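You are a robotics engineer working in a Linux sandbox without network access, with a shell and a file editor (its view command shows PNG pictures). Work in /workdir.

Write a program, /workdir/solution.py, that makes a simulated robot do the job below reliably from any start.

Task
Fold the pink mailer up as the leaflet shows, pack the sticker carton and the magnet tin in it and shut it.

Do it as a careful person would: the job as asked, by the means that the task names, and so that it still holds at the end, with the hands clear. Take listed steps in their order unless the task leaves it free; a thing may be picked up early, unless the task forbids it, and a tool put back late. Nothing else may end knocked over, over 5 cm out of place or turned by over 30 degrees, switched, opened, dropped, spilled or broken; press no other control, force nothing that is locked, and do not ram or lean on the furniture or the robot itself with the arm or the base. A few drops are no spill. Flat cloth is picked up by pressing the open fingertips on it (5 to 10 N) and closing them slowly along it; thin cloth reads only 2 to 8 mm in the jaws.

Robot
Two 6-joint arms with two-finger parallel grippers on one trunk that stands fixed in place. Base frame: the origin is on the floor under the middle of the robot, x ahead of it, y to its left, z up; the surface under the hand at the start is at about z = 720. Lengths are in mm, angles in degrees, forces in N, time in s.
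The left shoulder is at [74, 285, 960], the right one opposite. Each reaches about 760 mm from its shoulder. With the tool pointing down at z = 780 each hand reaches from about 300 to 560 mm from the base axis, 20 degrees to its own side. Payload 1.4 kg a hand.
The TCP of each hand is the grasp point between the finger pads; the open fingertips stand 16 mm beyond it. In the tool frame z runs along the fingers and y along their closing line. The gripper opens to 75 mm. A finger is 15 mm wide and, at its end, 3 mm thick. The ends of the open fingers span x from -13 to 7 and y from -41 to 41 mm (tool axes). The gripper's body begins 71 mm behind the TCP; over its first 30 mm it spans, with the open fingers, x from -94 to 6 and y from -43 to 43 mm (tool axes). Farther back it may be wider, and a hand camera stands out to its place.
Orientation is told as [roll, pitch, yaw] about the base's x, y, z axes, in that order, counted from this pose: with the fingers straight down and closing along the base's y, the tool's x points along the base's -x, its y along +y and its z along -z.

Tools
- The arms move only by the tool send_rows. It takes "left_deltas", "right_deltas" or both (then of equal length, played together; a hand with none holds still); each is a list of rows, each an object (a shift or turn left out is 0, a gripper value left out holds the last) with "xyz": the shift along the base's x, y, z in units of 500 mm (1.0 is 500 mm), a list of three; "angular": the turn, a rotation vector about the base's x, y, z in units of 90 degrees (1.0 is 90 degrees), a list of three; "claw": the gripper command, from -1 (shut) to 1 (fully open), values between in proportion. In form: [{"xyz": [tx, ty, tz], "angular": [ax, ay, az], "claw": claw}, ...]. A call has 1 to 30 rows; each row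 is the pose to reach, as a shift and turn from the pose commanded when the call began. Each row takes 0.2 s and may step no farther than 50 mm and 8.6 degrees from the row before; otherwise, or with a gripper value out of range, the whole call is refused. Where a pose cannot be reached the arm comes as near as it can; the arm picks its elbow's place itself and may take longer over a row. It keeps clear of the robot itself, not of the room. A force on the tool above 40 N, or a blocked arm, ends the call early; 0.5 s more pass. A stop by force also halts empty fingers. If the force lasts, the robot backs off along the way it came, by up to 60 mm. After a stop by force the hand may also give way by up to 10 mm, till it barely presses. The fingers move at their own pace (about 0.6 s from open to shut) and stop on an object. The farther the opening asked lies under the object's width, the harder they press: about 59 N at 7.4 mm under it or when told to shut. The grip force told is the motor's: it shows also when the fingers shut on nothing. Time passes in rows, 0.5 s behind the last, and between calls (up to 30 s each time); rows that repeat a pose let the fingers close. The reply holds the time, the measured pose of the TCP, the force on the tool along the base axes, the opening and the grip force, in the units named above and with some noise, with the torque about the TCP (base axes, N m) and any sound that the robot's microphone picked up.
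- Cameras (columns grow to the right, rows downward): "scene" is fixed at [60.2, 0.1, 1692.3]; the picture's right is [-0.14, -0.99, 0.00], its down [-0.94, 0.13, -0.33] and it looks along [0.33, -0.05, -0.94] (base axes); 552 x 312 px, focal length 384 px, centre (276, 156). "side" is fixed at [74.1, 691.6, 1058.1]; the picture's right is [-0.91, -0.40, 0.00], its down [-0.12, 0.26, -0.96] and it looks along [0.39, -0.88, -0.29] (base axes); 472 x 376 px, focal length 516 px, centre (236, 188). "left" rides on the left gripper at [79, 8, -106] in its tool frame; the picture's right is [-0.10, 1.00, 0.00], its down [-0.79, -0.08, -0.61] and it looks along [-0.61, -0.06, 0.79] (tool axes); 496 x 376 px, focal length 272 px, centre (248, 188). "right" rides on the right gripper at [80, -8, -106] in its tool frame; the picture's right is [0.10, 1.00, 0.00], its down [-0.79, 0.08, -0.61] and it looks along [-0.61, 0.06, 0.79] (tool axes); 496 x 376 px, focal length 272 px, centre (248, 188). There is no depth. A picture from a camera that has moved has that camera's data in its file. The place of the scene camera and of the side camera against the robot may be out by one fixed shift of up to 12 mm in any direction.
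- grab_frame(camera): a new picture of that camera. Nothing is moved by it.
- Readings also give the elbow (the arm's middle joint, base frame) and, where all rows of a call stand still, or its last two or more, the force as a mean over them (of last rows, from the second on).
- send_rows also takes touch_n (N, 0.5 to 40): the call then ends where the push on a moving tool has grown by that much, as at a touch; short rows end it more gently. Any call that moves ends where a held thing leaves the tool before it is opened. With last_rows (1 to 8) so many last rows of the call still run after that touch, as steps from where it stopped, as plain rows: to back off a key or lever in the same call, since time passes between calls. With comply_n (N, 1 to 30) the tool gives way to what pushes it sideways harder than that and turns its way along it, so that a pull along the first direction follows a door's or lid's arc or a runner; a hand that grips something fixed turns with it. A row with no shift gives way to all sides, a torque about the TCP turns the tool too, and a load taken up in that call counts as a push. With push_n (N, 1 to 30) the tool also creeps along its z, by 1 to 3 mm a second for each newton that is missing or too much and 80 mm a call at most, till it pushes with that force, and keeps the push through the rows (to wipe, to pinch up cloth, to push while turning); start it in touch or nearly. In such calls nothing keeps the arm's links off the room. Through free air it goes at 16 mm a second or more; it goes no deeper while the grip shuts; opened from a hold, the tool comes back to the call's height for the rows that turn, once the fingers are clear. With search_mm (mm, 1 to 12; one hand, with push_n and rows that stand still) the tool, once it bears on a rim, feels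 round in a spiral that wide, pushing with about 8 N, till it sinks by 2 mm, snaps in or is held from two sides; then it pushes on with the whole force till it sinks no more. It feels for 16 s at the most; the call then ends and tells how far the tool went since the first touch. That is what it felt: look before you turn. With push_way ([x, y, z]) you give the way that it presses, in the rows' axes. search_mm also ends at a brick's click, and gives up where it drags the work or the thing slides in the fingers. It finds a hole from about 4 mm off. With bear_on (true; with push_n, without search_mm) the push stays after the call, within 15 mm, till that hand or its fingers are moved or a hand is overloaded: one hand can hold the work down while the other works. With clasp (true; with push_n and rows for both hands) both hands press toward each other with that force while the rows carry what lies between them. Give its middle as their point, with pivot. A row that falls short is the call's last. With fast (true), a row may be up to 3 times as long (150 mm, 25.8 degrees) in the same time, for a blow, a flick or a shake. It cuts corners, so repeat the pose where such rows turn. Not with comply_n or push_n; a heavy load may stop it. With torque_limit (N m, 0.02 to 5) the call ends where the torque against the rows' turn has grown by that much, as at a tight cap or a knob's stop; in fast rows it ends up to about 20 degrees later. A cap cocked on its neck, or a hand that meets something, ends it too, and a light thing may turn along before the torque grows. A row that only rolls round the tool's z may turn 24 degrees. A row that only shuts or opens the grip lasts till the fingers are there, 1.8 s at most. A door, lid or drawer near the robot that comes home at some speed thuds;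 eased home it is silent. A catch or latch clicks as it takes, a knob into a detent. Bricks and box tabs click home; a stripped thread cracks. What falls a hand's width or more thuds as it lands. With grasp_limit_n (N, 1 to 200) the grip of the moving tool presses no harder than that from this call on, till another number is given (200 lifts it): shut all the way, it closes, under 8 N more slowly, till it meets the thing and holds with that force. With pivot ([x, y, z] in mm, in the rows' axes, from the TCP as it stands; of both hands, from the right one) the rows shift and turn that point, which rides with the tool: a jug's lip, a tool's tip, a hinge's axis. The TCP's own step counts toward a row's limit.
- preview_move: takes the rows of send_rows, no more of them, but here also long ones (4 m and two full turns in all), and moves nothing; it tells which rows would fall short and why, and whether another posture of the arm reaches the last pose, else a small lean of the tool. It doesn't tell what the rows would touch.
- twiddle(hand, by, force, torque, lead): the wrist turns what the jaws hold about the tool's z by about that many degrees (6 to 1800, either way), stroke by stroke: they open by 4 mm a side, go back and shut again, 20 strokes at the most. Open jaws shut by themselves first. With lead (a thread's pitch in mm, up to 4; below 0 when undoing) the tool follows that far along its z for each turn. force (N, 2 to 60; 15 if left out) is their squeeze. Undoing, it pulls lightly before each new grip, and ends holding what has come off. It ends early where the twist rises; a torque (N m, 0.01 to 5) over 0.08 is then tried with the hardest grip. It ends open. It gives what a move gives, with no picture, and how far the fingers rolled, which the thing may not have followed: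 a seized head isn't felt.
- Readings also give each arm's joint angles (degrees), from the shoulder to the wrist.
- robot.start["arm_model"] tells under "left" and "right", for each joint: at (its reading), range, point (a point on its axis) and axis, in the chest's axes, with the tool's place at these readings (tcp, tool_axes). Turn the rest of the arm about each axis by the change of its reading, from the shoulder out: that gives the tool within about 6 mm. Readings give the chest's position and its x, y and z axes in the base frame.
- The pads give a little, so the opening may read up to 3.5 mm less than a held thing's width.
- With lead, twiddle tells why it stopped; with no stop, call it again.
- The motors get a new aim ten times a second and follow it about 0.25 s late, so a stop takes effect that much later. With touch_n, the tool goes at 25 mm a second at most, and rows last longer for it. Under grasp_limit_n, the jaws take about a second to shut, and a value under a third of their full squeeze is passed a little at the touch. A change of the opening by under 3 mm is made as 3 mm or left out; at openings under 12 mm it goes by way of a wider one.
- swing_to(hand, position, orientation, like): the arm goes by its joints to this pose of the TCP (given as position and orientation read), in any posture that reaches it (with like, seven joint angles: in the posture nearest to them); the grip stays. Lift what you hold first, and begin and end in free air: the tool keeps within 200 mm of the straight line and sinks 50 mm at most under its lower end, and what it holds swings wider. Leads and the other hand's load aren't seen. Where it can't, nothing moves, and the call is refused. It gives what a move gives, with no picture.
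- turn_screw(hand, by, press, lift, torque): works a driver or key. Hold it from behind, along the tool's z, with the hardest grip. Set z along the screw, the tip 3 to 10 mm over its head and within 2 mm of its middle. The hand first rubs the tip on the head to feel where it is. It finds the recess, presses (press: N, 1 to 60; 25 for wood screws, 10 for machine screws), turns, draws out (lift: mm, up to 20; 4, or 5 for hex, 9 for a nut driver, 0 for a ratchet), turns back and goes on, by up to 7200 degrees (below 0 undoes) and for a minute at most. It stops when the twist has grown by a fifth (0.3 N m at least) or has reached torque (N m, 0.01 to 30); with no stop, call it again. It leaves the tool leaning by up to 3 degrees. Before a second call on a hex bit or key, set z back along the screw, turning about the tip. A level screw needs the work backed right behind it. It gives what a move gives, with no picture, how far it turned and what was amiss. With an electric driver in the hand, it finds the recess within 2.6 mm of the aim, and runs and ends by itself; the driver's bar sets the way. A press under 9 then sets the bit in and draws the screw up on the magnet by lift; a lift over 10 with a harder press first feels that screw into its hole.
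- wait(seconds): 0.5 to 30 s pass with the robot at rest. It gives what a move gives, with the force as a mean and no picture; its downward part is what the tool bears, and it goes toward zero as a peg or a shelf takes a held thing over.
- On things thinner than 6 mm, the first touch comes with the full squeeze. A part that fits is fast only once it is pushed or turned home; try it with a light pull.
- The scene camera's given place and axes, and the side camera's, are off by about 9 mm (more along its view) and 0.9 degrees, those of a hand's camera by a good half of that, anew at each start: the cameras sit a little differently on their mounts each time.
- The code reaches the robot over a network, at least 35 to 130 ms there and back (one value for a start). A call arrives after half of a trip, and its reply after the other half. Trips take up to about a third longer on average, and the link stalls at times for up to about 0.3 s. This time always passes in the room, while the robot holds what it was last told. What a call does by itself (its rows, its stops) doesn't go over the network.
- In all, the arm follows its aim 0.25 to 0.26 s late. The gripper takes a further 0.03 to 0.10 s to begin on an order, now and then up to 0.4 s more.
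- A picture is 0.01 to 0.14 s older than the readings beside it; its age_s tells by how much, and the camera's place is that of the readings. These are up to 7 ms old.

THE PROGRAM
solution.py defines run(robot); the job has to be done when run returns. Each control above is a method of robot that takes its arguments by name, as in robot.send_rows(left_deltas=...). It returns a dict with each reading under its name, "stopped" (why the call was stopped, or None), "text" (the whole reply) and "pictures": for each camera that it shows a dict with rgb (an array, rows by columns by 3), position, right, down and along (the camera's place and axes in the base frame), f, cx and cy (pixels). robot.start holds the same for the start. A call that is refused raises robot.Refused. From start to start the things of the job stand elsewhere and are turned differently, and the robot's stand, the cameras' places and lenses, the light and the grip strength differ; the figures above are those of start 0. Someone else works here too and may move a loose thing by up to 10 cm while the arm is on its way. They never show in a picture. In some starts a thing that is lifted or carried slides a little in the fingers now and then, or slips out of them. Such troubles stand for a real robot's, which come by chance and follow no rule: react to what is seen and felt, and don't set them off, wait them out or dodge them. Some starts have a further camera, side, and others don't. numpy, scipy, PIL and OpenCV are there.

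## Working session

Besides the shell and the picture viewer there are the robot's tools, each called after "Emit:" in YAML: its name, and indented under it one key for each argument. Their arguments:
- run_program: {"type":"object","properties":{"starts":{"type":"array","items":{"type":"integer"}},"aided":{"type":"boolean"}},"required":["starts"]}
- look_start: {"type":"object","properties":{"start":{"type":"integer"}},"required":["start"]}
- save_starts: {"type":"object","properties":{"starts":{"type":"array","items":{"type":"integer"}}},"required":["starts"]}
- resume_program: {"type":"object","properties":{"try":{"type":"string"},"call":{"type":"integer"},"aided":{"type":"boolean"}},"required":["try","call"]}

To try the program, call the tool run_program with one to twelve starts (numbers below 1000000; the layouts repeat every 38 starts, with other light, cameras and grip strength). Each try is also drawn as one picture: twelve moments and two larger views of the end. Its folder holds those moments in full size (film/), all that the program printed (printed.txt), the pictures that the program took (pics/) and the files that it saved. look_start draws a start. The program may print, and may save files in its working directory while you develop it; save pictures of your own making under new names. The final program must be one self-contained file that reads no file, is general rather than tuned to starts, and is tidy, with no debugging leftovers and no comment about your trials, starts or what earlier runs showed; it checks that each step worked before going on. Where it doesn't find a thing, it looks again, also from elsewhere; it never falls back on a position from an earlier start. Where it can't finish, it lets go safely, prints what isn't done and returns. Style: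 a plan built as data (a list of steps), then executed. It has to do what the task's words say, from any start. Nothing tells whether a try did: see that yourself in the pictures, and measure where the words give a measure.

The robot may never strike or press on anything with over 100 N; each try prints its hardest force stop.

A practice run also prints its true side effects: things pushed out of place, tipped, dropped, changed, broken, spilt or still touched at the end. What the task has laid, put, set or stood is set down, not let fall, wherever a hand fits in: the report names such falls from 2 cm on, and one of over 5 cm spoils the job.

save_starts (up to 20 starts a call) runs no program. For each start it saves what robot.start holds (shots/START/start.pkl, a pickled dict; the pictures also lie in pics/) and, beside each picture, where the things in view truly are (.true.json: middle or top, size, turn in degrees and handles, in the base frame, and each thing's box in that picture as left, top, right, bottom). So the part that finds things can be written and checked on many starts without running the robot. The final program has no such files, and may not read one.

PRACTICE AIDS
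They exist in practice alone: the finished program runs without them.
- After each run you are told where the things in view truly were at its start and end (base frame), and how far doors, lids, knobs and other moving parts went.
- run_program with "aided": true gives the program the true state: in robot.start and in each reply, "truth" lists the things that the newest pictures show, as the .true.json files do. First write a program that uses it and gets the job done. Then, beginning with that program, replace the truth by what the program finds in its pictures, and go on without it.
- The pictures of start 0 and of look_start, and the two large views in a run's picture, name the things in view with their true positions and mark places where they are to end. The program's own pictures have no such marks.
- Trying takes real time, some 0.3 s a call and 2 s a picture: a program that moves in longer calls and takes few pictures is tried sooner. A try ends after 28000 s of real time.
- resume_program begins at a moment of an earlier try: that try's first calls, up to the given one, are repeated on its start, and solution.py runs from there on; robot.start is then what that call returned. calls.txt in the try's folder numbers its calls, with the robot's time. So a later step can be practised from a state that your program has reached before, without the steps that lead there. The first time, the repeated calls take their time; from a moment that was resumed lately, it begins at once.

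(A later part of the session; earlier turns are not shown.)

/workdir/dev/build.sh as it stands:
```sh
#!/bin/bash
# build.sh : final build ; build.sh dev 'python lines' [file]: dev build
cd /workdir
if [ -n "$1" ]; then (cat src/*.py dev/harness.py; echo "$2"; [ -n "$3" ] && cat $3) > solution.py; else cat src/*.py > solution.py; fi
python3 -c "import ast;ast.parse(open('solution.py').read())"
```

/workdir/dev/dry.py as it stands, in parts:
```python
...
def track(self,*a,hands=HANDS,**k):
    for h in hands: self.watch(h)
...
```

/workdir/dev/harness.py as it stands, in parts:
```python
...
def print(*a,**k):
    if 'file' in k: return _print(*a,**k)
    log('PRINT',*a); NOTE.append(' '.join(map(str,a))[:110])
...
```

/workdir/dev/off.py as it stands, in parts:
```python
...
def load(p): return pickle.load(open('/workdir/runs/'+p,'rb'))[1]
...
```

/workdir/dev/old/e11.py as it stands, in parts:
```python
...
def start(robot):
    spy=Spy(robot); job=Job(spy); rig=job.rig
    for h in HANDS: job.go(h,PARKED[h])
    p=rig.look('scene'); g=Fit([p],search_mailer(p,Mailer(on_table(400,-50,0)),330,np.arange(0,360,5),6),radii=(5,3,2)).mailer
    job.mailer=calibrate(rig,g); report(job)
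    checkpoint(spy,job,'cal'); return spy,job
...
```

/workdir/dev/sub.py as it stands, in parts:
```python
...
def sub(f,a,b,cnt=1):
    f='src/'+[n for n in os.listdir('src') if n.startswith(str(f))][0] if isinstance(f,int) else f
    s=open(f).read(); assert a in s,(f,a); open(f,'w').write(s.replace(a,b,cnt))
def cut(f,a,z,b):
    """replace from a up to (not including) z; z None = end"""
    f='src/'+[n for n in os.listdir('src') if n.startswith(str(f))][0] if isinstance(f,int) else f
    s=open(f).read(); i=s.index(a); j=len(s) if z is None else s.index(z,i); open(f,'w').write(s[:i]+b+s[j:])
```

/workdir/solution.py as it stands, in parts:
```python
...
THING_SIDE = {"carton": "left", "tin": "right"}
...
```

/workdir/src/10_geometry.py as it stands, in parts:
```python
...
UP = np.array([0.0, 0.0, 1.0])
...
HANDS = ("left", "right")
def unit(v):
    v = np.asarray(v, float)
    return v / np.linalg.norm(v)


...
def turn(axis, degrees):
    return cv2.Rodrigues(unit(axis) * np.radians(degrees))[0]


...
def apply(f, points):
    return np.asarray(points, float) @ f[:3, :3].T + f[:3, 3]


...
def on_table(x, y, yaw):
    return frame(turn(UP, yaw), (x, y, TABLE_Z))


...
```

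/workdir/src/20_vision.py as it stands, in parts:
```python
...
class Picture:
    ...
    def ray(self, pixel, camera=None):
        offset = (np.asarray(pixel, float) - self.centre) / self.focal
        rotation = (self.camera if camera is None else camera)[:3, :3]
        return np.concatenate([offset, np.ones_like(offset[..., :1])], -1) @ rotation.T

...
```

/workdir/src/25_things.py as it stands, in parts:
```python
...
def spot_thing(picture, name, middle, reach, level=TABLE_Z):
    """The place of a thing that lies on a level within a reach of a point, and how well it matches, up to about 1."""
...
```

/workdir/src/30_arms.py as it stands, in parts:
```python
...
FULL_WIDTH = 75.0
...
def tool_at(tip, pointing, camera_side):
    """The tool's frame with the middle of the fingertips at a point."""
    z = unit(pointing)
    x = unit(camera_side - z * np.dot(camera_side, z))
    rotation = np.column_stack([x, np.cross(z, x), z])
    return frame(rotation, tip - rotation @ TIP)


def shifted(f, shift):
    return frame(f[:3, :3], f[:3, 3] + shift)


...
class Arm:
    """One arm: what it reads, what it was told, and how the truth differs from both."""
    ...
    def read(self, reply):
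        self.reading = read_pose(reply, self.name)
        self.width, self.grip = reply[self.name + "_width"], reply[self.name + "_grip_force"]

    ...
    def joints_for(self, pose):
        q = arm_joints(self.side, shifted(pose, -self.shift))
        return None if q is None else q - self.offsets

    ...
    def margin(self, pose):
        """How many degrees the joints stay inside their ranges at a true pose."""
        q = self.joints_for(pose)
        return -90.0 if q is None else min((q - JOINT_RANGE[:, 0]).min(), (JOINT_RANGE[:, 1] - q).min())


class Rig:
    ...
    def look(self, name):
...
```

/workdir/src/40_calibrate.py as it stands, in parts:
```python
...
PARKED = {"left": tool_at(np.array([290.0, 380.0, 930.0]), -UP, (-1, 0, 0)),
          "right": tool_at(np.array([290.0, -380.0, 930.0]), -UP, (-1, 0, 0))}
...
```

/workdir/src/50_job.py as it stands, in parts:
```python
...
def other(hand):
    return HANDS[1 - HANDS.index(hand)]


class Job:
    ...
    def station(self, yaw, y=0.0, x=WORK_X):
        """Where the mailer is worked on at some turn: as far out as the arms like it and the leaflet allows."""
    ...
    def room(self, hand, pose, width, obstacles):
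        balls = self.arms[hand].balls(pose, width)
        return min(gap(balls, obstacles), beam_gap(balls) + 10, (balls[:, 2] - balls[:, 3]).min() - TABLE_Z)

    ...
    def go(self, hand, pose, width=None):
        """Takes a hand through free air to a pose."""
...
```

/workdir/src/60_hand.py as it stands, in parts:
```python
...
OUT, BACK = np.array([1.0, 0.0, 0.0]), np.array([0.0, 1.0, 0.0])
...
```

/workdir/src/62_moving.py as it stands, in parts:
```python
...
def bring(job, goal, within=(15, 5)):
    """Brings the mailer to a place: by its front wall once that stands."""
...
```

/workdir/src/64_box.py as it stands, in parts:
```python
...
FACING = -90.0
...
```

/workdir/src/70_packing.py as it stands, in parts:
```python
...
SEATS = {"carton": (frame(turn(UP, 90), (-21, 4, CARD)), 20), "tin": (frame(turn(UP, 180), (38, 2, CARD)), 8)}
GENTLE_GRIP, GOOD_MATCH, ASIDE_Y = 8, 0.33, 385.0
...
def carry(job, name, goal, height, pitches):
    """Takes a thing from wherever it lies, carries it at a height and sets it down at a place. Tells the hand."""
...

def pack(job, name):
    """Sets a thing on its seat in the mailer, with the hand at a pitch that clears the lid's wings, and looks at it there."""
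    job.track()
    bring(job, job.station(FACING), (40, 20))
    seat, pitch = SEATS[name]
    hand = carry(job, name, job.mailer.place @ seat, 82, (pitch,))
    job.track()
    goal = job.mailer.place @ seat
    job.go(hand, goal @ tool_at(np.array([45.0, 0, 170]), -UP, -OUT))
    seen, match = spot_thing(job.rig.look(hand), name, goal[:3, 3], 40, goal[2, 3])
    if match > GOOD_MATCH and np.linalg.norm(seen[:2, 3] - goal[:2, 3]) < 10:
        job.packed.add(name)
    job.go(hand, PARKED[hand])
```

```bash
cd /workdir; cat src/20_vision* src/25_things* src/40_calibrate*; cat dev/sub.py
```

```text
# ---------------------------------------------------------------- pictures

MAP_SCALE, MAP_ORIGIN = 4.0, np.array([-240.0, -140.0])


def panel_map():
    """A picture of the flat blank that holds each panel's number, from 1."""
    numbers = np.zeros((int(440 * MAP_SCALE), int(480 * MAP_SCALE)), np.uint8)
    outlines = [(n, panel[3]) for n, panel in enumerate(PANELS.values(), 1)] + [(0, slot) for slot in SLOTS]
    for number, outline in outlines:
        cv2.fillPoly(numbers, [np.round((outline - MAP_ORIGIN) * MAP_SCALE).astype(np.int32)], number)
    return numbers


PANEL_MAP = panel_map()


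def panel_at(xy):
    cells = np.round((xy - MAP_ORIGIN) * MAP_SCALE)
    cells = np.clip(np.nan_to_num(cells), 0, np.array(PANEL_MAP.shape[::-1]) - 1).astype(int)
    return PANEL_MAP[cells[..., 1], cells[..., 0]]


def rim_points(spacing=4.0):
    """Points on the panels' outlines: panel index, place, outward normal, and whether the card is cut there."""
    rows = []
    for index, outline in [(n, panel[3]) for n, panel in enumerate(PANELS.values())] + [(0, slot) for slot in SLOTS]:
        corners = np.array(outline, float)
        for a, b in zip(corners, np.roll(corners, -1, 0)):
            count = int(round(np.linalg.norm(b - a) / spacing))
            for point in a + (b - a) * (np.arange(count)[:, None] + 0.5) / max(count, 1):
                for normal in (unit([a[1] - b[1], b[0] - a[0]]) * sign for sign in (1, -1)):
                    if panel_at(point - 0.8 * normal) == index + 1 != panel_at(point + 0.8 * normal):
                        rows.append((index, *point, 0, *normal, 0, panel_at(point + 0.8 * normal) == 0))
    rows = np.array(rows)
    return rows[:, 0].astype(int), rows[:, 1:4], rows[:, 4:7], rows[:, 7] > 0


RIM_PANEL, RIM_POINT, RIM_NORMAL, RIM_CUT = rim_points()


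class Picture:
    """A picture with its camera, whose frame has x to the right, y down and z along the view."""

    def __init__(self, shot, level=None):
        self.rgb = np.asarray(shot["rgb"], np.float32)
        axes = np.column_stack([shot["right"], shot["down"], shot["along"]])
        self.camera = frame(Rotation.from_matrix(axes).as_matrix(), shot["position"])
        self.focal, self.centre = shot["f"], np.array([shot["cx"], shot["cy"]]) - 0.5
        self.pink = self.rgb @ np.float32([1, -2, 1])
        self.soft = cv2.GaussianBlur(self.rgb, (0, 0), 1)
        self.pinkness = self.soft @ np.float32([1, -2, 1]) / (self.soft.sum(2) + 60)
        self.level = np.percentile(self.pinkness, 98.5) - 0.055 if level is None else level
        self.free = np.ones(self.pink.shape, np.float32)
        self.slack = (0.15, 0.7)

    @property
    def eye(self):
        return self.camera[:3, 3]

    def project(self, points, camera=None):
        local = apply(inverse(self.camera if camera is None else camera), points)
        return self.centre + self.focal * local[..., :2] / np.maximum(local[..., 2:], 1.0)

    def ray(self, pixel, camera=None):
        offset = (np.asarray(pixel, float) - self.centre) / self.focal
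        rotation = (self.camera if camera is None else camera)[:3, :3]
        return np.concatenate([offset, np.ones_like(offset[..., :1])], -1) @ rotation.T

    def on_level(self, pixel, z):
        return to_level(self.eye, self.ray(pixel), z)

    def evidence(self):
        """1 where the mailer shows, -1 where the table or the room's floor does, 0 elsewhere."""
        pink = self.pinkness > self.level
        tinted = self.soft @ np.float32([1, 0, -1]) > 0.07 * self.soft.sum(2)
        return self.free * (pink.astype(np.float32) - (tinted & ~pink))

    def covered(self, outlines):
        mask = np.zeros(self.pink.shape, np.uint8)
        for outline in outlines:
            cv2.fillPoly(mask, [np.clip(self.project(outline) * 8, -3e4, 3e4).astype(np.int32)], 1, shift=3)
        return mask


def to_level(eye, rays, z):
    return eye + rays * (z - eye[2]) / np.minimum(rays[..., 2:], -1e-3)


def sample(image, pixels):
    pixels = np.clip(pixels, -50, 5000).astype(np.float32)
    if pixels.ndim == 2:
        return sample(image, pixels[:, None])[:, 0]
    return cv2.remap(image, pixels[..., 0], pixels[..., 1], cv2.INTER_LINEAR, borderValue=0)


def from_above(picture, image, middle, cells, cell, z=TABLE_Z):
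    """An image redrawn as a map of a level, with x along its rows and so many cells to each side of a middle."""
    x, y = np.meshgrid(*[middle[k] + np.arange(-cells, cells + 1) * cell for k in (0, 1)])
    return sample(image, picture.project(np.stack([x, y, np.full_like(x, z)], -1)))


def search_mailer(picture, mailer, reach, turns, cell=4.0):
    """The mailer at the place within a reach, and the turn, that fits a picture best."""
    half, spare = int(330 / cell), int(reach / cell)
    middle = mailer.place[:3, 3]
    evidence = from_above(picture, picture.evidence(), middle, half + spare, cell, TABLE_Z + CARD / 2)
    best = (-np.inf, None)
    for yaw in yaw_of(mailer.place) + np.asarray(turns):
        shape = np.zeros((2 * half + 1,) * 2, np.float32)
        for outline in mailer.but(place=on_table(*middle[:2], yaw)).outlines():
            shadow = to_level(picture.eye, outline - picture.eye, TABLE_Z + CARD / 2) - middle
            cv2.fillPoly(shape, [np.clip(8 * (shadow[:, :2] / cell + half), -3e4, 3e4).astype(np.int32)], 1, shift=3)
        pattern = 1.5 * shape - 0.5 * cv2.dilate(shape, np.ones((9, 9)))
        _, score, _, corner = cv2.minMaxLoc(cv2.matchTemplate(evidence, pattern, cv2.TM_CCORR))
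        if score > best[0]:
            best = (score, on_table(*(middle[:2] + (np.array(corner) - spare) * cell), yaw))
    return mailer.but(place=best[1])


def scan_creases(pictures, mailer, ranges):
    """The mailer with the angles, of some ranges or as they are, at which it best covers what is pink."""
    evidences = [picture.evidence() for picture in pictures]
    choices = [{}] + [{name: value for names, value in zip(ranges, values) for name in names.split(", ")}
                      for values in itertools.product(*ranges.values())]

    def score(angles):
        outlines = mailer.but(angles).outlines()
        change = sum(abs(angle - mailer.angles[name]) for name, angle in angles.items())
        return sum(cv2.sumElems(evidence * picture.covered(outlines))[0] for picture, evidence in zip(pictures, evidences)) - change

    return mailer.but(max(choices, key=score))


def find_steps(picture, pixels, normals, radius):
    """Along each normal, how far off the pink ends and how sharply (0 where it can't be seen)."""
    if not len(pixels):
        return np.zeros(0), np.zeros(0)
    steps = np.arange(-radius - 2.5, radius + 3, 0.5)
    lines = pixels[:, None] + steps[None, :, None] * normals[:, None]
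    profile = sample(picture.pink, lines)
    along = normals[:, None, ::-1] * [1, -1]
    profile = (profile + sample(picture.pink, lines + along) + sample(picture.pink, lines - along)) / 3
    kernel = np.float32([[0.5, 1, 1, 0.7, 0, -0.7, -1, -1, -0.5]]) / 3.2
    drop = cv2.filter2D(profile, -1, kernel)
    drop[cv2.erode(sample(picture.free, lines), np.ones((1, 9))) < 0.99] = 0
    weighted = drop * (1 - 0.3 * (steps / (radius + 2.5)) ** 2)
    peak = np.argmax(weighted[:, 4:-4], 1) + 4
    a, b, c = (drop[np.arange(len(peak)), peak + k] for k in (-1, 0, 1))
    offset = steps[peak] + 0.25 * np.clip((a - c) / np.minimum(a - 2 * b + c, -1e-3), -2, 2)
    return offset, np.where((b >= a) & (b >= c) & (a > 0) & (c > 0), b, 0)


def nearest_card(frames, eye, rays):
    """How many ray lengths from an eye each ray first meets the mailer."""
    nearest = np.full(len(rays), np.inf)
    for number, f in enumerate(frames, 1):
        origin, ways = apply(inverse(f), eye), rays @ f[:3, :3]
        lengths = (CARD * (origin[2] > 0) - origin[2]) / np.where(np.abs(ways[:, 2]) < 1e-9, 1e-9, ways[:, 2])
        hit = (lengths > 0) & (panel_at(origin[:2] + lengths[:, None] * ways[:, :2]) == number)
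        nearest = np.where(hit, np.minimum(nearest, lengths), nearest)
    return nearest


def placed(frames, panels, points):
    return np.einsum("nij,nj->ni", frames[panels, :3, :3], points) + frames[panels, :3, 3]


def visible_rim(picture, camera, frames):
    """The rim points at which a picture should show the end of the pink: panel, point, pixel, outward normal."""
    eye = camera[:3, 3]
    upper = np.array([apply(inverse(f), eye)[2] > 0 for f in frames])[RIM_PANEL]
    points = RIM_POINT + np.outer(upper, CARD * UP)
    spots = placed(frames, RIM_PANEL, points)
    pixels = picture.project(spots, camera)

    def moved(step):
        return picture.project(placed(frames, RIM_PANEL, points + step), camera) - pixels

    normals = moved(np.cross(UP, RIM_NORMAL))[:, ::-1] * [1, -1]
    normals /= np.linalg.norm(normals, axis=1, keepdims=True) + 1e-9
    breadth = (moved(-20 * RIM_NORMAL) * normals).sum(1)
    normals *= -np.sign(breadth)[:, None]
    cut_shows = RIM_CUT & ((moved(np.outer(1 - 2 * upper, CARD * UP)) * normals).sum(1) > 1.3)
    clear = np.isinf(nearest_card(frames, eye, picture.ray(pixels + 2.5 * normals, camera)))
    seen = nearest_card(frames, eye, spots - eye) > 1 - 4 / np.linalg.norm(spots - eye, axis=1)
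    keep = seen & (clear | cut_shows) & (np.abs(breadth) > 3) & (sample(picture.free, pixels) > 0.99)
    keep &= (spots - eye) @ camera[:3, 2] > 30
    return RIM_PANEL[keep], points[keep], pixels[keep], normals[keep]


class Fit:
    """The mailer fitted to the pink's edges in some pictures, from a guess and how far that may be off."""

    def __init__(self, pictures, guess, slack=(8.0, 3.0), loose=None, radii=(8, 6, 4, 3, 2)):
        self.pictures, self.guess, self.loose = pictures, guess, loose or {}
        self.spread = np.concatenate([(slack[0], slack[0], slack[1]), list(self.loose.values())]
                                     + [np.repeat(picture.slack, 3) for picture in pictures])
        x = np.zeros(len(self.spread))
        is_angle = (np.arange(len(x)) >= 3) & (np.arange(len(x)) < 3 + len(self.loose))
        for radius in radii:
            self.match(x, radius)
            result = least_squares(self.misfit, x, loss="cauchy", f_scale=max(0.7, radius / 4), max_nfev=5)
            x = np.where(is_angle, np.clip(result.x, -2.5, 2.5), result.x)
        self.mailer, self.cameras = self.state(x)
        self.doubt = dict(zip(["x", "y", "yaw", *self.loose],
                              2 * self.spread * np.sqrt(np.diag(np.linalg.pinv(result.jac.T @ result.jac)))))
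        fitting = np.concatenate([mark[0] for mark in self.marks])[np.abs(result.fun[:-len(x)]) < 1.2]
        self.found = np.bincount(fitting, minlength=len(NAMES))

    def state(self, x):
        values = x * self.spread
        angles = {name: self.guess.angles[name] + value for name, value in zip(self.loose, values[3:])}
        twists = values[3 + len(self.loose):].reshape(-1, 6)
        return (self.guess.but(angles, self.guess.place @ twist([0, 0, values[2], *values[:2], 0])),
                [picture.camera @ twist(t) for picture, t in zip(self.pictures, twists)])

    def match(self, x, radius):
        mailer, cameras = self.state(x)
        frames = np.array(list(mailer.frames().values()))
        self.marks, self.expected = [], np.zeros(len(NAMES), int)
        for picture, camera in zip(self.pictures, cameras):
            panels, points, pixels, normals = visible_rim(picture, camera, frames)
            self.expected += np.bincount(panels, minlength=len(NAMES))
            offset, strength = find_steps(picture, pixels, normals, radius)
            good = strength > max(6.0, 0.25 * np.percentile(np.append(strength, 0), 95))
            self.marks.append((panels[good], points[good], (pixels + offset[:, None] * normals)[good], normals[good]))

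    def misfit(self, x):
        mailer, cameras = self.state(x)
        frames = np.array(list(mailer.frames().values()))
        errors = [((picture.project(placed(frames, panels, points), camera) - pixels) * normals).sum(1)
                  for picture, camera, (panels, points, pixels, normals) in zip(self.pictures, cameras, self.marks)]
        return np.concatenate(errors + [0.5 * x])

    def share(self, names=NAMES):
        """How much of the edges that should show of some panels was found."""
        indices = [NAMES.index(name) for name in names]
        return self.found[indices].sum() / (self.expected[indices].sum() + 3)


# A finger's sections, from its tip back: tool z, least and most tool x, thickness.
FINGER = np.array([(16, -5, 6.5, 2.5), (-4, -22, 6.5, 5), (-24, -38, 6.5, 12), (-40, -56, 6.5, 20), (-60, -92, 6.5, 28)])
GRIPPER_BODY = np.array([(x, y, z) for x in (-94, 7) for y in (-65, 65) for z in (-60, -72)], float)


def finger_section(section, side, width):
    z, x0, x1, thick = section
    return [(x, side * (width / 2 + y), z) for x in (x0, x1) for y in (0, thick)]


def hide_gripper(picture, tool, width, margin):
    """Marks the part of a picture that a gripper covers as not free."""
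    parts = [GRIPPER_BODY] + [np.array(finger_section(a, side, width) + finger_section(b, side, width))
                              for a, b in zip(FINGER, FINGER[1:]) for side in (-1, 1)]
    covered = np.zeros(picture.free.shape, np.uint8)
    for part in parts:
        corners = np.clip(picture.project(apply(tool, part)), -2000, 2000)
        cv2.fillConvexPoly(covered, cv2.convexHull(corners.astype(np.int32)), 1)
    picture.free[cv2.dilate(covered, np.ones((2 * margin + 1,) * 2)) > 0] = 0


def hide_balls(picture, balls):
    ring = np.column_stack([np.cos(np.arange(12) * np.pi / 6), np.sin(np.arange(12) * np.pi / 6)])
    outlines = []
    for ball in balls:
        if (ball[:3] - picture.eye) @ picture.camera[:3, 2] > 1.5 * ball[3]:
            across = np.linalg.svd((ball[:3] - picture.eye)[None])[2][1:]
            outlines.append(ball[:3] + (ball[3] + 3) * ring @ across)
    picture.free[picture.covered(outlines) > 0] = 0


FINGERTIP_MARK = np.array([5.3, 39.7, 16.0])


def find_fingertips(picture, tool):
    """The pixels of the two open fingers' foremost points, or None."""
    grey = cv2.GaussianBlur(picture.rgb.max(2), (0, 0), 0.7)
    found = []
    for side in (-1, 1):
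        u, v = np.round(picture.project(apply(tool, FINGERTIP_MARK * [1, side, 1]))).astype(int)
        patch = cv2.resize(grey[v - 35:v + 60, u - 45:u + 45], None, fx=4, fy=4, interpolation=cv2.INTER_LINEAR)
        dark, light = np.percentile(patch[-60:], 15), np.percentile(patch[:120], 30)
        _, labels, stats, _ = cv2.connectedComponentsWithStats((patch < (dark + light) / 2).astype(np.uint8))
        if light < 1.6 * dark or len(stats) < 2:
            return None
        rows, columns = np.nonzero(labels == 1 + np.argmax(stats[1:, cv2.CC_STAT_AREA]))
        top = rows < rows.min() + 8
        if rows.min() < 8 or np.ptp(columns[top]) > 45:
            return None
        found.append(np.array([u - 45 + columns[top].mean() / 4 - 0.375, v - 35 + rows.min() / 4 - 0.5]))
< truncated lines 293-348 >
...r):
    """The middle of the leaflet's foot, with x pointing away from the robot: the longest step from wood to paper."""
    free = picture.free * (1 - cv2.dilate(picture.covered(mailer.outlines()), np.ones((7, 7))))
    blue = np.log(picture.soft[..., 2] + 10)
    grid = np.stack(np.meshgrid(np.arange(-180, 220, 3.0), np.arange(-600, 601, 6.0), [0.0]), -1)[:, :, 0]
    best = (-np.inf, None)
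    for yaw in np.arange(-36, 37, 1.5):
        pixels = picture.project(apply(on_table(670, 0, yaw), grid))
        shade, seen = sample(blue, pixels), sample(free, pixels) > 0.99
        step = (np.clip(shade[:, 4:] - shade[:, :-4], -0.3, 0.3) - 0.08) * seen[:, 4:] * seen[:, :-4]
        _, score, _, (column, row) = cv2.minMaxLoc(cv2.blur(step, (3, int(LEAFLET_WIDTH / 6))))
        if score > best[0]:
            best = (score, on_table(670, 0, yaw) @ frame(position=grid[row, column + 2]))
    return best[1] if best[0] > 0.04 else None

# ---------------------------------------------------------------- calibration

BLANK_MIDDLE = np.array([0.0, 60.0, CARD])
PARKED = {"left": tool_at(np.array([290.0, 380.0, 930.0]), -UP, (-1, 0, 0)),
          "right": tool_at(np.array([290.0, -380.0, 930.0]), -UP, (-1, 0, 0))}


def viewpoints(arm, target):
    """Poses of different lean and roll from which the hand's camera looks at a point."""
    heading = np.degrees(np.arctan2(target[1] - 300 * arm.side, target[0] - 60))
    poses = []
    for lean, sway, roll in ((10, 0, 0), (5, 20, 55), (25, 20, -10), (25, -20, 10), (5, -20, -55)):
        for extra in range(0, 51, 5):
            rotation = spin(2, heading) @ spin(1, -lean - extra) @ spin(0, sway) @ TOOL_DOWN @ spin(2, roll)
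            camera = target - rotation @ unit([-0.33, 0, 0.94]) * (270 + extra)
            pose = frame(rotation, camera - rotation @ arm.mount[:3, 3])
            if arm.margin(pose) > 10 and pose[0, 3] > 240 and beam_gap(arm.balls(pose)) > 15:
                poses.append(pose)
                break
    return poses


def fit_arms(rig, views, tips, place):
    """Fits joint offsets, camera mounts and the blank's place to outline and fingertip sightings."""
    mounts = {name: arm.mount for name, arm in rig.arms.items()}
    spread = np.array([0.35, 0.35, 0.4, 2.5, 2.5, 2.5, 0.35, 0.35, 0.35, 4, 4, 4, 4, 4, 2.5])
    marks = FINGERTIP_MARK * [[1, -1, 1], [1, 1, 1]]

    def adopt(x):
        for k, (name, arm) in enumerate(rig.arms.items()):
            part = x[15 * k:15 * k + 15] * spread
            arm.offsets, arm.mount, arm.shift = part[:6], mounts[name] @ twist(part[6:12]), np.zeros(3)
            usual = shifted(PARKED[name], (30, -180 * arm.side, 0))
            arm.shift = part[12:] - (arm.as_true(usual) - usual)[:3, 3]
        return place @ twist([0, 0, x[30], x[31], x[32], 0])

    def misfit(x):
        blank = adopt(x)
        errors = [x[:30]]
        for name, reading, picture, points, pixels in views:
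            camera = rig.arms[name].as_true(reading) @ rig.arms[name].mount
            errors.append((picture.project(apply(blank, points), camera) - pixels).ravel() / 1.5)
        for name, (picture, pixels) in tips.items():
            errors.append((picture.project(marks, rig.arms[name].mount) - pixels).ravel() / 0.5)
        return np.concatenate(errors)

    return adopt(least_squares(misfit, least_squares(misfit, np.zeros(33)).x, loss="soft_l1").x)


def find_blank(picture):
    fit = Fit([picture], search_mailer(picture, Mailer(on_table(400, -50, 0)), 360, np.arange(0, 360, 5), 6), radii=(5, 3, 2))
    if fit.share() < 0.5 or fit.found.sum() < 120:
        raise Trouble("the blank is not to be seen")
    return fit.mailer


def sight_blank(picture, guess):
    """The camera's place from which the flat blank looks as in a picture, or None; it may be some degrees off."""
    picture.slack = (4.0, 20.0)
    rough = search_mailer(picture, guess, 70, np.arange(-9, 10, 3))
    fits = []
    for start, radii in ((rough, (16, 12, 8, 5, 3, 2)), (rough, (28, 20, 12, 8, 5, 3, 2)), (guess, (28, 20, 12, 8, 5, 3, 2))):
        fits.append(Fit([picture], start, (8.0, 3.0), radii=radii))
        if fits[-1].share() > 0.6:
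            break
    fit = max(fits, key=Fit.share)
    return fit if fit.share() > 0.5 and fit.found.sum() > 75 else None


def pink_level(fit):
    """The pinkness halfway between the fitted blank and what lies round it."""
    picture = fit.pictures[0]
    picture.camera = fit.cameras[0]
    inside = picture.covered(fit.mailer.outlines())
    around = cv2.dilate(inside, np.ones((25, 25))) - inside
    return np.mean([np.median(picture.pinkness[mask * picture.free > 0]) for mask in (inside, around)])


def calibrate(rig, guess):
    """Looks at the flat blank from several sides with each hand, and so learns the arms and the cameras."""
    views, tips = [], {}
    for name, arm in rig.arms.items():
        sightings = []
        for pose in viewpoints(arm, apply(guess.place, BLANK_MIDDLE)):
            rig.travel(name, [pose], FULL_WIDTH)
            picture = rig.look(name)
            hide_gripper(picture, arm.pose, arm.width, 18)
            sightings.append(find_fingertips(picture, arm.pose))
            fit = sight_blank(picture, guess)
            if fit is not None:
                points = fit.marks[0][1][np.linspace(0, len(fit.marks[0][1]) - 1, 12).astype(int)]
                views.append((name, arm.reading, picture, points,
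                              picture.project(apply(fit.mailer.place, points), fit.cameras[0])))
                rig.levels[name] = pink_level(fit)
        sightings = [pixels for pixels in sightings if pixels is not None]
        if sum(view[0] == name for view in views) < 3 or not sightings:
            raise Trouble(f"the {name} camera does not make out the blank")
        tips[name] = (picture, np.median(sightings, 0))
        rig.travel(name, [PARKED[name]], FULL_WIDTH)
    picture = rig.look("scene")
    seen = find_blank(picture)
    if np.any(np.array(apart(seen.place, guess.place)) > (5, 1.5)):
        raise Trouble("the blank was moved")
    place = fit_arms(rig, views, tips, guess.place)
    picture.slack, told = (0.9, 10.0), picture.camera
    picture.camera = place @ inverse(seen.place) @ told
    fit = Fit([picture], Mailer(place), (0.1, 0.03), radii=(5, 3, 2))
    rig.scene_fix = fit.cameras[0] @ inverse(told) @ rig.scene_fix
    rig.levels["scene"] = pink_level(fit)
    return Mailer(place)
import os; os.chdir('/workdir')
def sub(f,a,b,cnt=1):
    f='src/'+[n for n in os.listdir('src') if n.startswith(str(f))][0] if isinstance(f,int) else f
    s=open(f).read(); assert a in s,(f,a); open(f,'w').write(s.replace(a,b,cnt))
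def cut(f,a,z,b):
    """replace from a up to (not including) z; z None = end"""
    f='src/'+[n for n in os.listdir('src') if n.startswith(str(f))][0] if isinstance(f,int) else f
    s=open(f).read(); i=s.index(a); j=len(s) if z is None else s.index(z,i); open(f,'w').write(s[:i]+b+s[j:])
```

```bash
cd /workdir; sed -n 1,70p src/25_things.py; cat > v/pk.py <<'EOF'
exec(open('/workdir/dev/off.py').read())
st=pickle.load(open('/workdir/shots/19/start.pkl','rb'))
A={h:Arm(h,st) for h in HANDS}
for yaw in (-76,-90,-104):
  for y in (0,):
    P=on_table(408,y,yaw)
    for name,(seat,pitch) in SEATS.items():
        h=THING_SIDE[name]; goal=P@seat
        g=tool_at(4.5*UP,ray(-UP,pitch,1,OUT),-OUT)
        print(yaw,name,[ (round(A[h].margin(p))) for p in (goal@g,shifted(goal@g,82*UP),goal@tool_at(np.array([45.,0,170]),-UP,-OUT))], A[h].joints_for(goal@g).round(), (goal@g)[:3,0].round(2))
EOF
python3 v/pk.py
```

```text
# ---------------------------------------------------------------- the other things

THING_HEIGHT = 17.0
THING_WIDTH = {"carton": 48.0, "tin": 54.0}
LEAFLET_WIDTH, LEAFLET_LEAN = 420.0, 62.0


def thing_layers(picture, name, free):
    """Three images: where a thing's own colour shows, how light it is, and where neither wood nor pink shows."""
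    red, green, blue = np.log(np.moveaxis(picture.rgb, 2, 0) + 15)
    greener, bluer = (tint - np.median(tint[free]) for tint in (green - red, blue - red))
    foreign = np.clip(np.maximum(greener, bluer - 0.25) / 0.1, 0, 1)
    if name == "carton":
        layers = np.clip((greener - 0.22) / 0.25, 0, 1), red, foreign
    else:
        layers = np.clip((blue - green - 0.2) / 0.2, 0, 1), blue + np.clip(blue - green, 0, 1), foreign
    return [np.where(free, layer, np.median(layer[free])) for layer in layers]


def thing_patterns(name, yaw, cell):
    """What those images are weighted with, round the middle of the thing's top."""
    def zone(least, most):
        inside = np.clip(0.5 + np.minimum(out - least, most - out) / cell, 0, 1)
        return (inside / inside.sum()).astype(np.float32)

    x, y = np.meshgrid(*[np.arange(-int(52 / cell), int(52 / cell) + 1) * cell] * 2)
    if name == "carton":
        along, across = np.abs(np.tensordot(turn(UP, -yaw)[:2, :2], [x, y], 1))
        out = np.maximum(along - 37.5, across - 24)
        return zone(-5.5, 0) - zone(-30, -7), 0.5 * (zone(-10, -5.5) - zone(-5.5, -1.5)), zone(-30, 0)
    out = np.hypot(x, y) - 27
    return 3 * (zone(-30, -6) - zone(-4, 8)), zone(-5, 0) - zone(0, 5), zone(-30, -1)


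def spot_thing(picture, name, middle, reach, level=TABLE_Z):
    """The place of a thing that lies on a level within a reach of a point, and how well it matches, up to about 1."""
    pixels = np.stack(np.meshgrid(*map(np.arange, picture.free.shape[::-1])), -1)
    free = (picture.free > 0) & (picture.on_level(pixels, level)[..., 0] > 170)
    if not free.any():
        return None, 0.0
    layers, yaw = thing_layers(picture, name, free), 90.0
    for cell, spare, turns in ((3.0, int(reach / 3), np.arange(-90, 90, 10)), (1.0, 7, np.arange(-8, 9, 1))):
        maps = [from_above(picture, layer, middle, int(52 / cell) + spare, cell, level + THING_HEIGHT) for layer in layers]
        matches = []
        for angle in yaw + turns if name == "carton" else [0.0]:
            colour, edge, filled = (cv2.matchTemplate(image, pattern, cv2.TM_CCORR)
                                    for image, pattern in zip(maps, thing_patterns(name, angle, cell)))
            _, score, _, corner = cv2.minMaxLoc(np.minimum(colour, 0.3) + np.minimum(edge, 4 * colour) + 1.5 * (filled - 1))
            matches.append((score, angle, middle[:2] + (np.array(corner) - spare) * cell))
        score, yaw, middle = max(matches, key=lambda match: match[0])
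    return frame(turn(UP, yaw), (*middle, level)), score


def find_leaflet(picture, mailer):
    """The middle of the leaflet's foot, with x pointing away from the robot: the longest step from wood to paper."""
    free = picture.free * (1 - cv2.dilate(picture.covered(mailer.outlines()), np.ones((7, 7))))
    blue = np.log(picture.soft[..., 2] + 10)
    grid = np.stack(np.meshgrid(np.arange(-180, 220, 3.0), np.arange(-600, 601, 6.0), [0.0]), -1)[:, :, 0]
    best = (-np.inf, None)
    for yaw in np.arange(-36, 37, 1.5):
        pixels = picture.project(apply(on_table(670, 0, yaw), grid))
        shade, seen = sample(blue, pixels), sample(free, pixels) > 0.99
        step = (np.clip(shade[:, 4:] - shade[:, :-4], -0.3, 0.3) - 0.08) * seen[:, 4:] * seen[:, :-4]
        _, score, _, (column, row) = cv2.minMaxLoc(cv2.blur(step, (3, int(LEAFLET_WIDTH / 6))))
        if score > best[0]:
            best = (score, on_table(670, 0, yaw) @ frame(position=grid[row, column + 2]))
    return best[1] if best[0] > 0.04 else None
-76 carton [60, 46, -90] [ 41.  48.  93.  28. 106.  53.] [-0.9 -0.2 -0.3]
-76 tin [46, 33, 3] [ 38.  53.  81.  42.  83. -65.] [ 0.2 -1.  -0.1]
-90 carton [65, 51, -90] [ 40.  47.  94.  23. 103.  38.] [-0.9  0.  -0.3]
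-90 tin [49, 35, -2] [ 39.  52.  84.  39.  84. -51.] [-0.  -1.  -0.1]
-104 carton [68, 54, -90] [39. 47. 95. 20. 98. 24.] [-0.9  0.2 -0.3]
-104 tin [51, 38, -90] [ 39.  51.  86.  37.  85. -37.] [-0.2 -1.  -0.1]
```

```bash
cd /workdir; cat > v/p.py <<'EOF'
exec(open('/workdir/dev/sub.py').read())
cut(70,'def pack(job, name)',None,'''def look_down(job, hand, target):
    """Takes a picture of a point from as steeply above it as the arm allows."""
    arm, obstacles = job.arms[hand], job.obstacles()
    out = unit((target - (60, 300 * arm.side, 0)) * (1, 1, 0))
    for slope, roll in itertools.product(range(5, 46, 5), (90, -90, 60, -60, 0)):
        sight, camera_side = ray(-UP, slope, 1, out), turn(UP, roll) @ -out
        pose = tool_at(target, ray(sight, 17, 1, camera_side), camera_side)
        pose = shifted(pose, target - 260 * sight - apply(pose, arm.mount[:3, 3]))
        if arm.margin(pose) > 5 and job.room(hand, pose, FULL_WIDTH, obstacles) > 20:
            job.go(hand, pose, FULL_WIDTH)
            break
    return job.rig.look(hand)


def pack(job, name):
    """Sets a thing on its seat in the mailer, with the hand at a pitch that clears the lid's wings, and looks at it there."""
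    job.track()
    bring(job, job.station(FACING), (40, 20))
    seat, pitch = SEATS[name]
    hand = carry(job, name, job.mailer.place @ seat, 82, (pitch,))
    job.track()
    goal = (job.mailer.place @ seat)[:3, 3]
    seen, match = spot_thing(look_down(job, hand, goal), name, goal, 40, goal[2])
    if match > GOOD_MATCH and np.linalg.norm(seen[:3, 3] - goal) < 10:
        job.packed.add(name)
    job.go(hand, PARKED[hand])
''')
EOF
python3 v/p.py; sed -i 's/            job.go(hand, pose, FULL_WIDTH)\n            break/XX/' src/70_packing.py; cat dev/off.py; python3 - <<'EOF'
import re
s=open('/workdir/src/70_packing.py').read()
s2=s.replace("            job.go(hand, pose, FULL_WIDTH)\n            break","            print(slope,roll);job.go(hand, pose, FULL_WIDTH)\n            break")
open('/workdir/src/70_packing.py','w').write(s2)
EOF
python3 dev/dry.py 19 1 10 14 0 5; sed -i 's/print(slope,roll);//' src/70_packing.py
```

```text
import glob,sys,types,pickle
src=''.join(open(f).read() for f in sorted(glob.glob('/workdir/src/*.py')))
m=types.ModuleType('<run_path>'); exec(src,m.__dict__); sys.modules['<run_path>']=m; globals().update({k:v for k,v in m.__dict__.items() if not k.startswith('__')})
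np.set_printoptions(suppress=True,linewidth=200,precision=1)
def load(p): return pickle.load(open('/workdir/runs/'+p,'rb'))[1]
def hand_pts(w,start=20):
    P=[]
    for z in np.arange(16-start,-61,-6.):
        x0,x1,t=[np.interp(-z,-FINGER[:,0],FINGER[:,k]) for k in (1,2,3)]
        for x in np.linspace(x0,x1,max(2,int((x1-x0)/10))):
            for s in (-1,1): P+=[(x,s*(w/2+t),z,0),(x,s*w/2,z,0)]
    for z in (-62,-71):
        for x in np.linspace(-94,6,9): P+=[(x,s*y,z,0) for s in(-1,1) for y in (0,20,43)]
    return np.vstack([P,HAND_BALLS])
def fine_card(mailer,skip=()):
    g=np.array([(x,y,CARD/2) for x in np.arange(-216,217,5.) for y in np.arange(-114,280,5.)]); p=panel_at(g[:,:2]).astype(int)-1
    g=np.vstack([g,RIM_POINT+CARD/2*UP]); p=np.concatenate([p,RIM_PANEL]); k=(p>=0)&~np.isin(p,[NAMES.index(n) for n in skip])
    return placed(np.array(list(mailer.frames().values())),p[k],g[k]),p[k]
from scipy.spatial import cKDTree
class Card:
    def __init__(s,mailer,skip=()): pts,s.p=fine_card(mailer,skip); s.t=cKDTree(pts)
    def gap(s,pose,w,start=20):
        h=hand_pts(w,start); P=apply(pose,h[:,:3]); d,i=s.t.query(P); d=d-h[:,3]-1.3; k=d.argmin(); tb=(P[:,2]-h[:,3]).min()-TABLE_Z
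        return (d[k],NAMES[s.p[i[k]]]) if d[k]<tb else (tb,'table')
def box_tool(place,s,tip,lean,pitch,roll=0):
    t=np.tan(np.radians([lean,pitch])); r=np.radians(roll)
    return place@tool_at(np.array(tip)*(s,1,1),(-s*t[0],t[1],-1),np.array([s*np.sin(r),-np.cos(r),0]))
5 -90
5 90
19 t=738 calls 452 x 408.0 408.0 hands pack/look_down/go -27; card pack/go -4
5 -90
5 90
1 t=715 calls 436 x 403.0 403.0 leaflet fold_ears/fold_ear/reach 10; hands pack/look_down/go -26; card pack/go -3
5 -90
5 90
10 t=724 calls 438 x 408.0 408.0 hands pack/look_down/go -26; card pack/go -4
5 -90
5 90
14 t=737 calls 452 x 408.0 408.0 hands pack/look_down/go -27; card pack/go -5
5 -90
5 90
0 t=701 calls 422 x 408.0 408.0 hands pack/look_down/go -28; card pack/go -4
5 -90
5 90
5 t=721 calls 438 x 408.0 408.0 hands pack/look_down/go -26; card pack/go -4
```

```bash
cd /workdir; cat > v/p.py <<'EOF'
exec(open('/workdir/dev/sub.py').read())
sub(70,'''    arm, obstacles = job.arms[hand], job.obstacles()
    out = unit((target''','''    arm, obstacles = job.arms[hand], job.obstacles()
    job.go(other(hand), PARKED[other(hand)])
    out = unit((target''')
EOF
python3 v/p.py; python3 dev/dry.py 19 1 10 14 0 5; dev/build.sh dev 'CHEAT=True'
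```

```text
19 t=746 calls 455 x 408.0 408.0 
1 t=723 calls 439 x 403.0 403.0 leaflet fold_ears/fold_ear/reach 10
10 t=732 calls 441 x 408.0 408.0 
14 t=745 calls 455 x 408.0 408.0 
0 t=709 calls 425 x 408.0 408.0 
5 t=729 calls 441 x 408.0 408.0 
```

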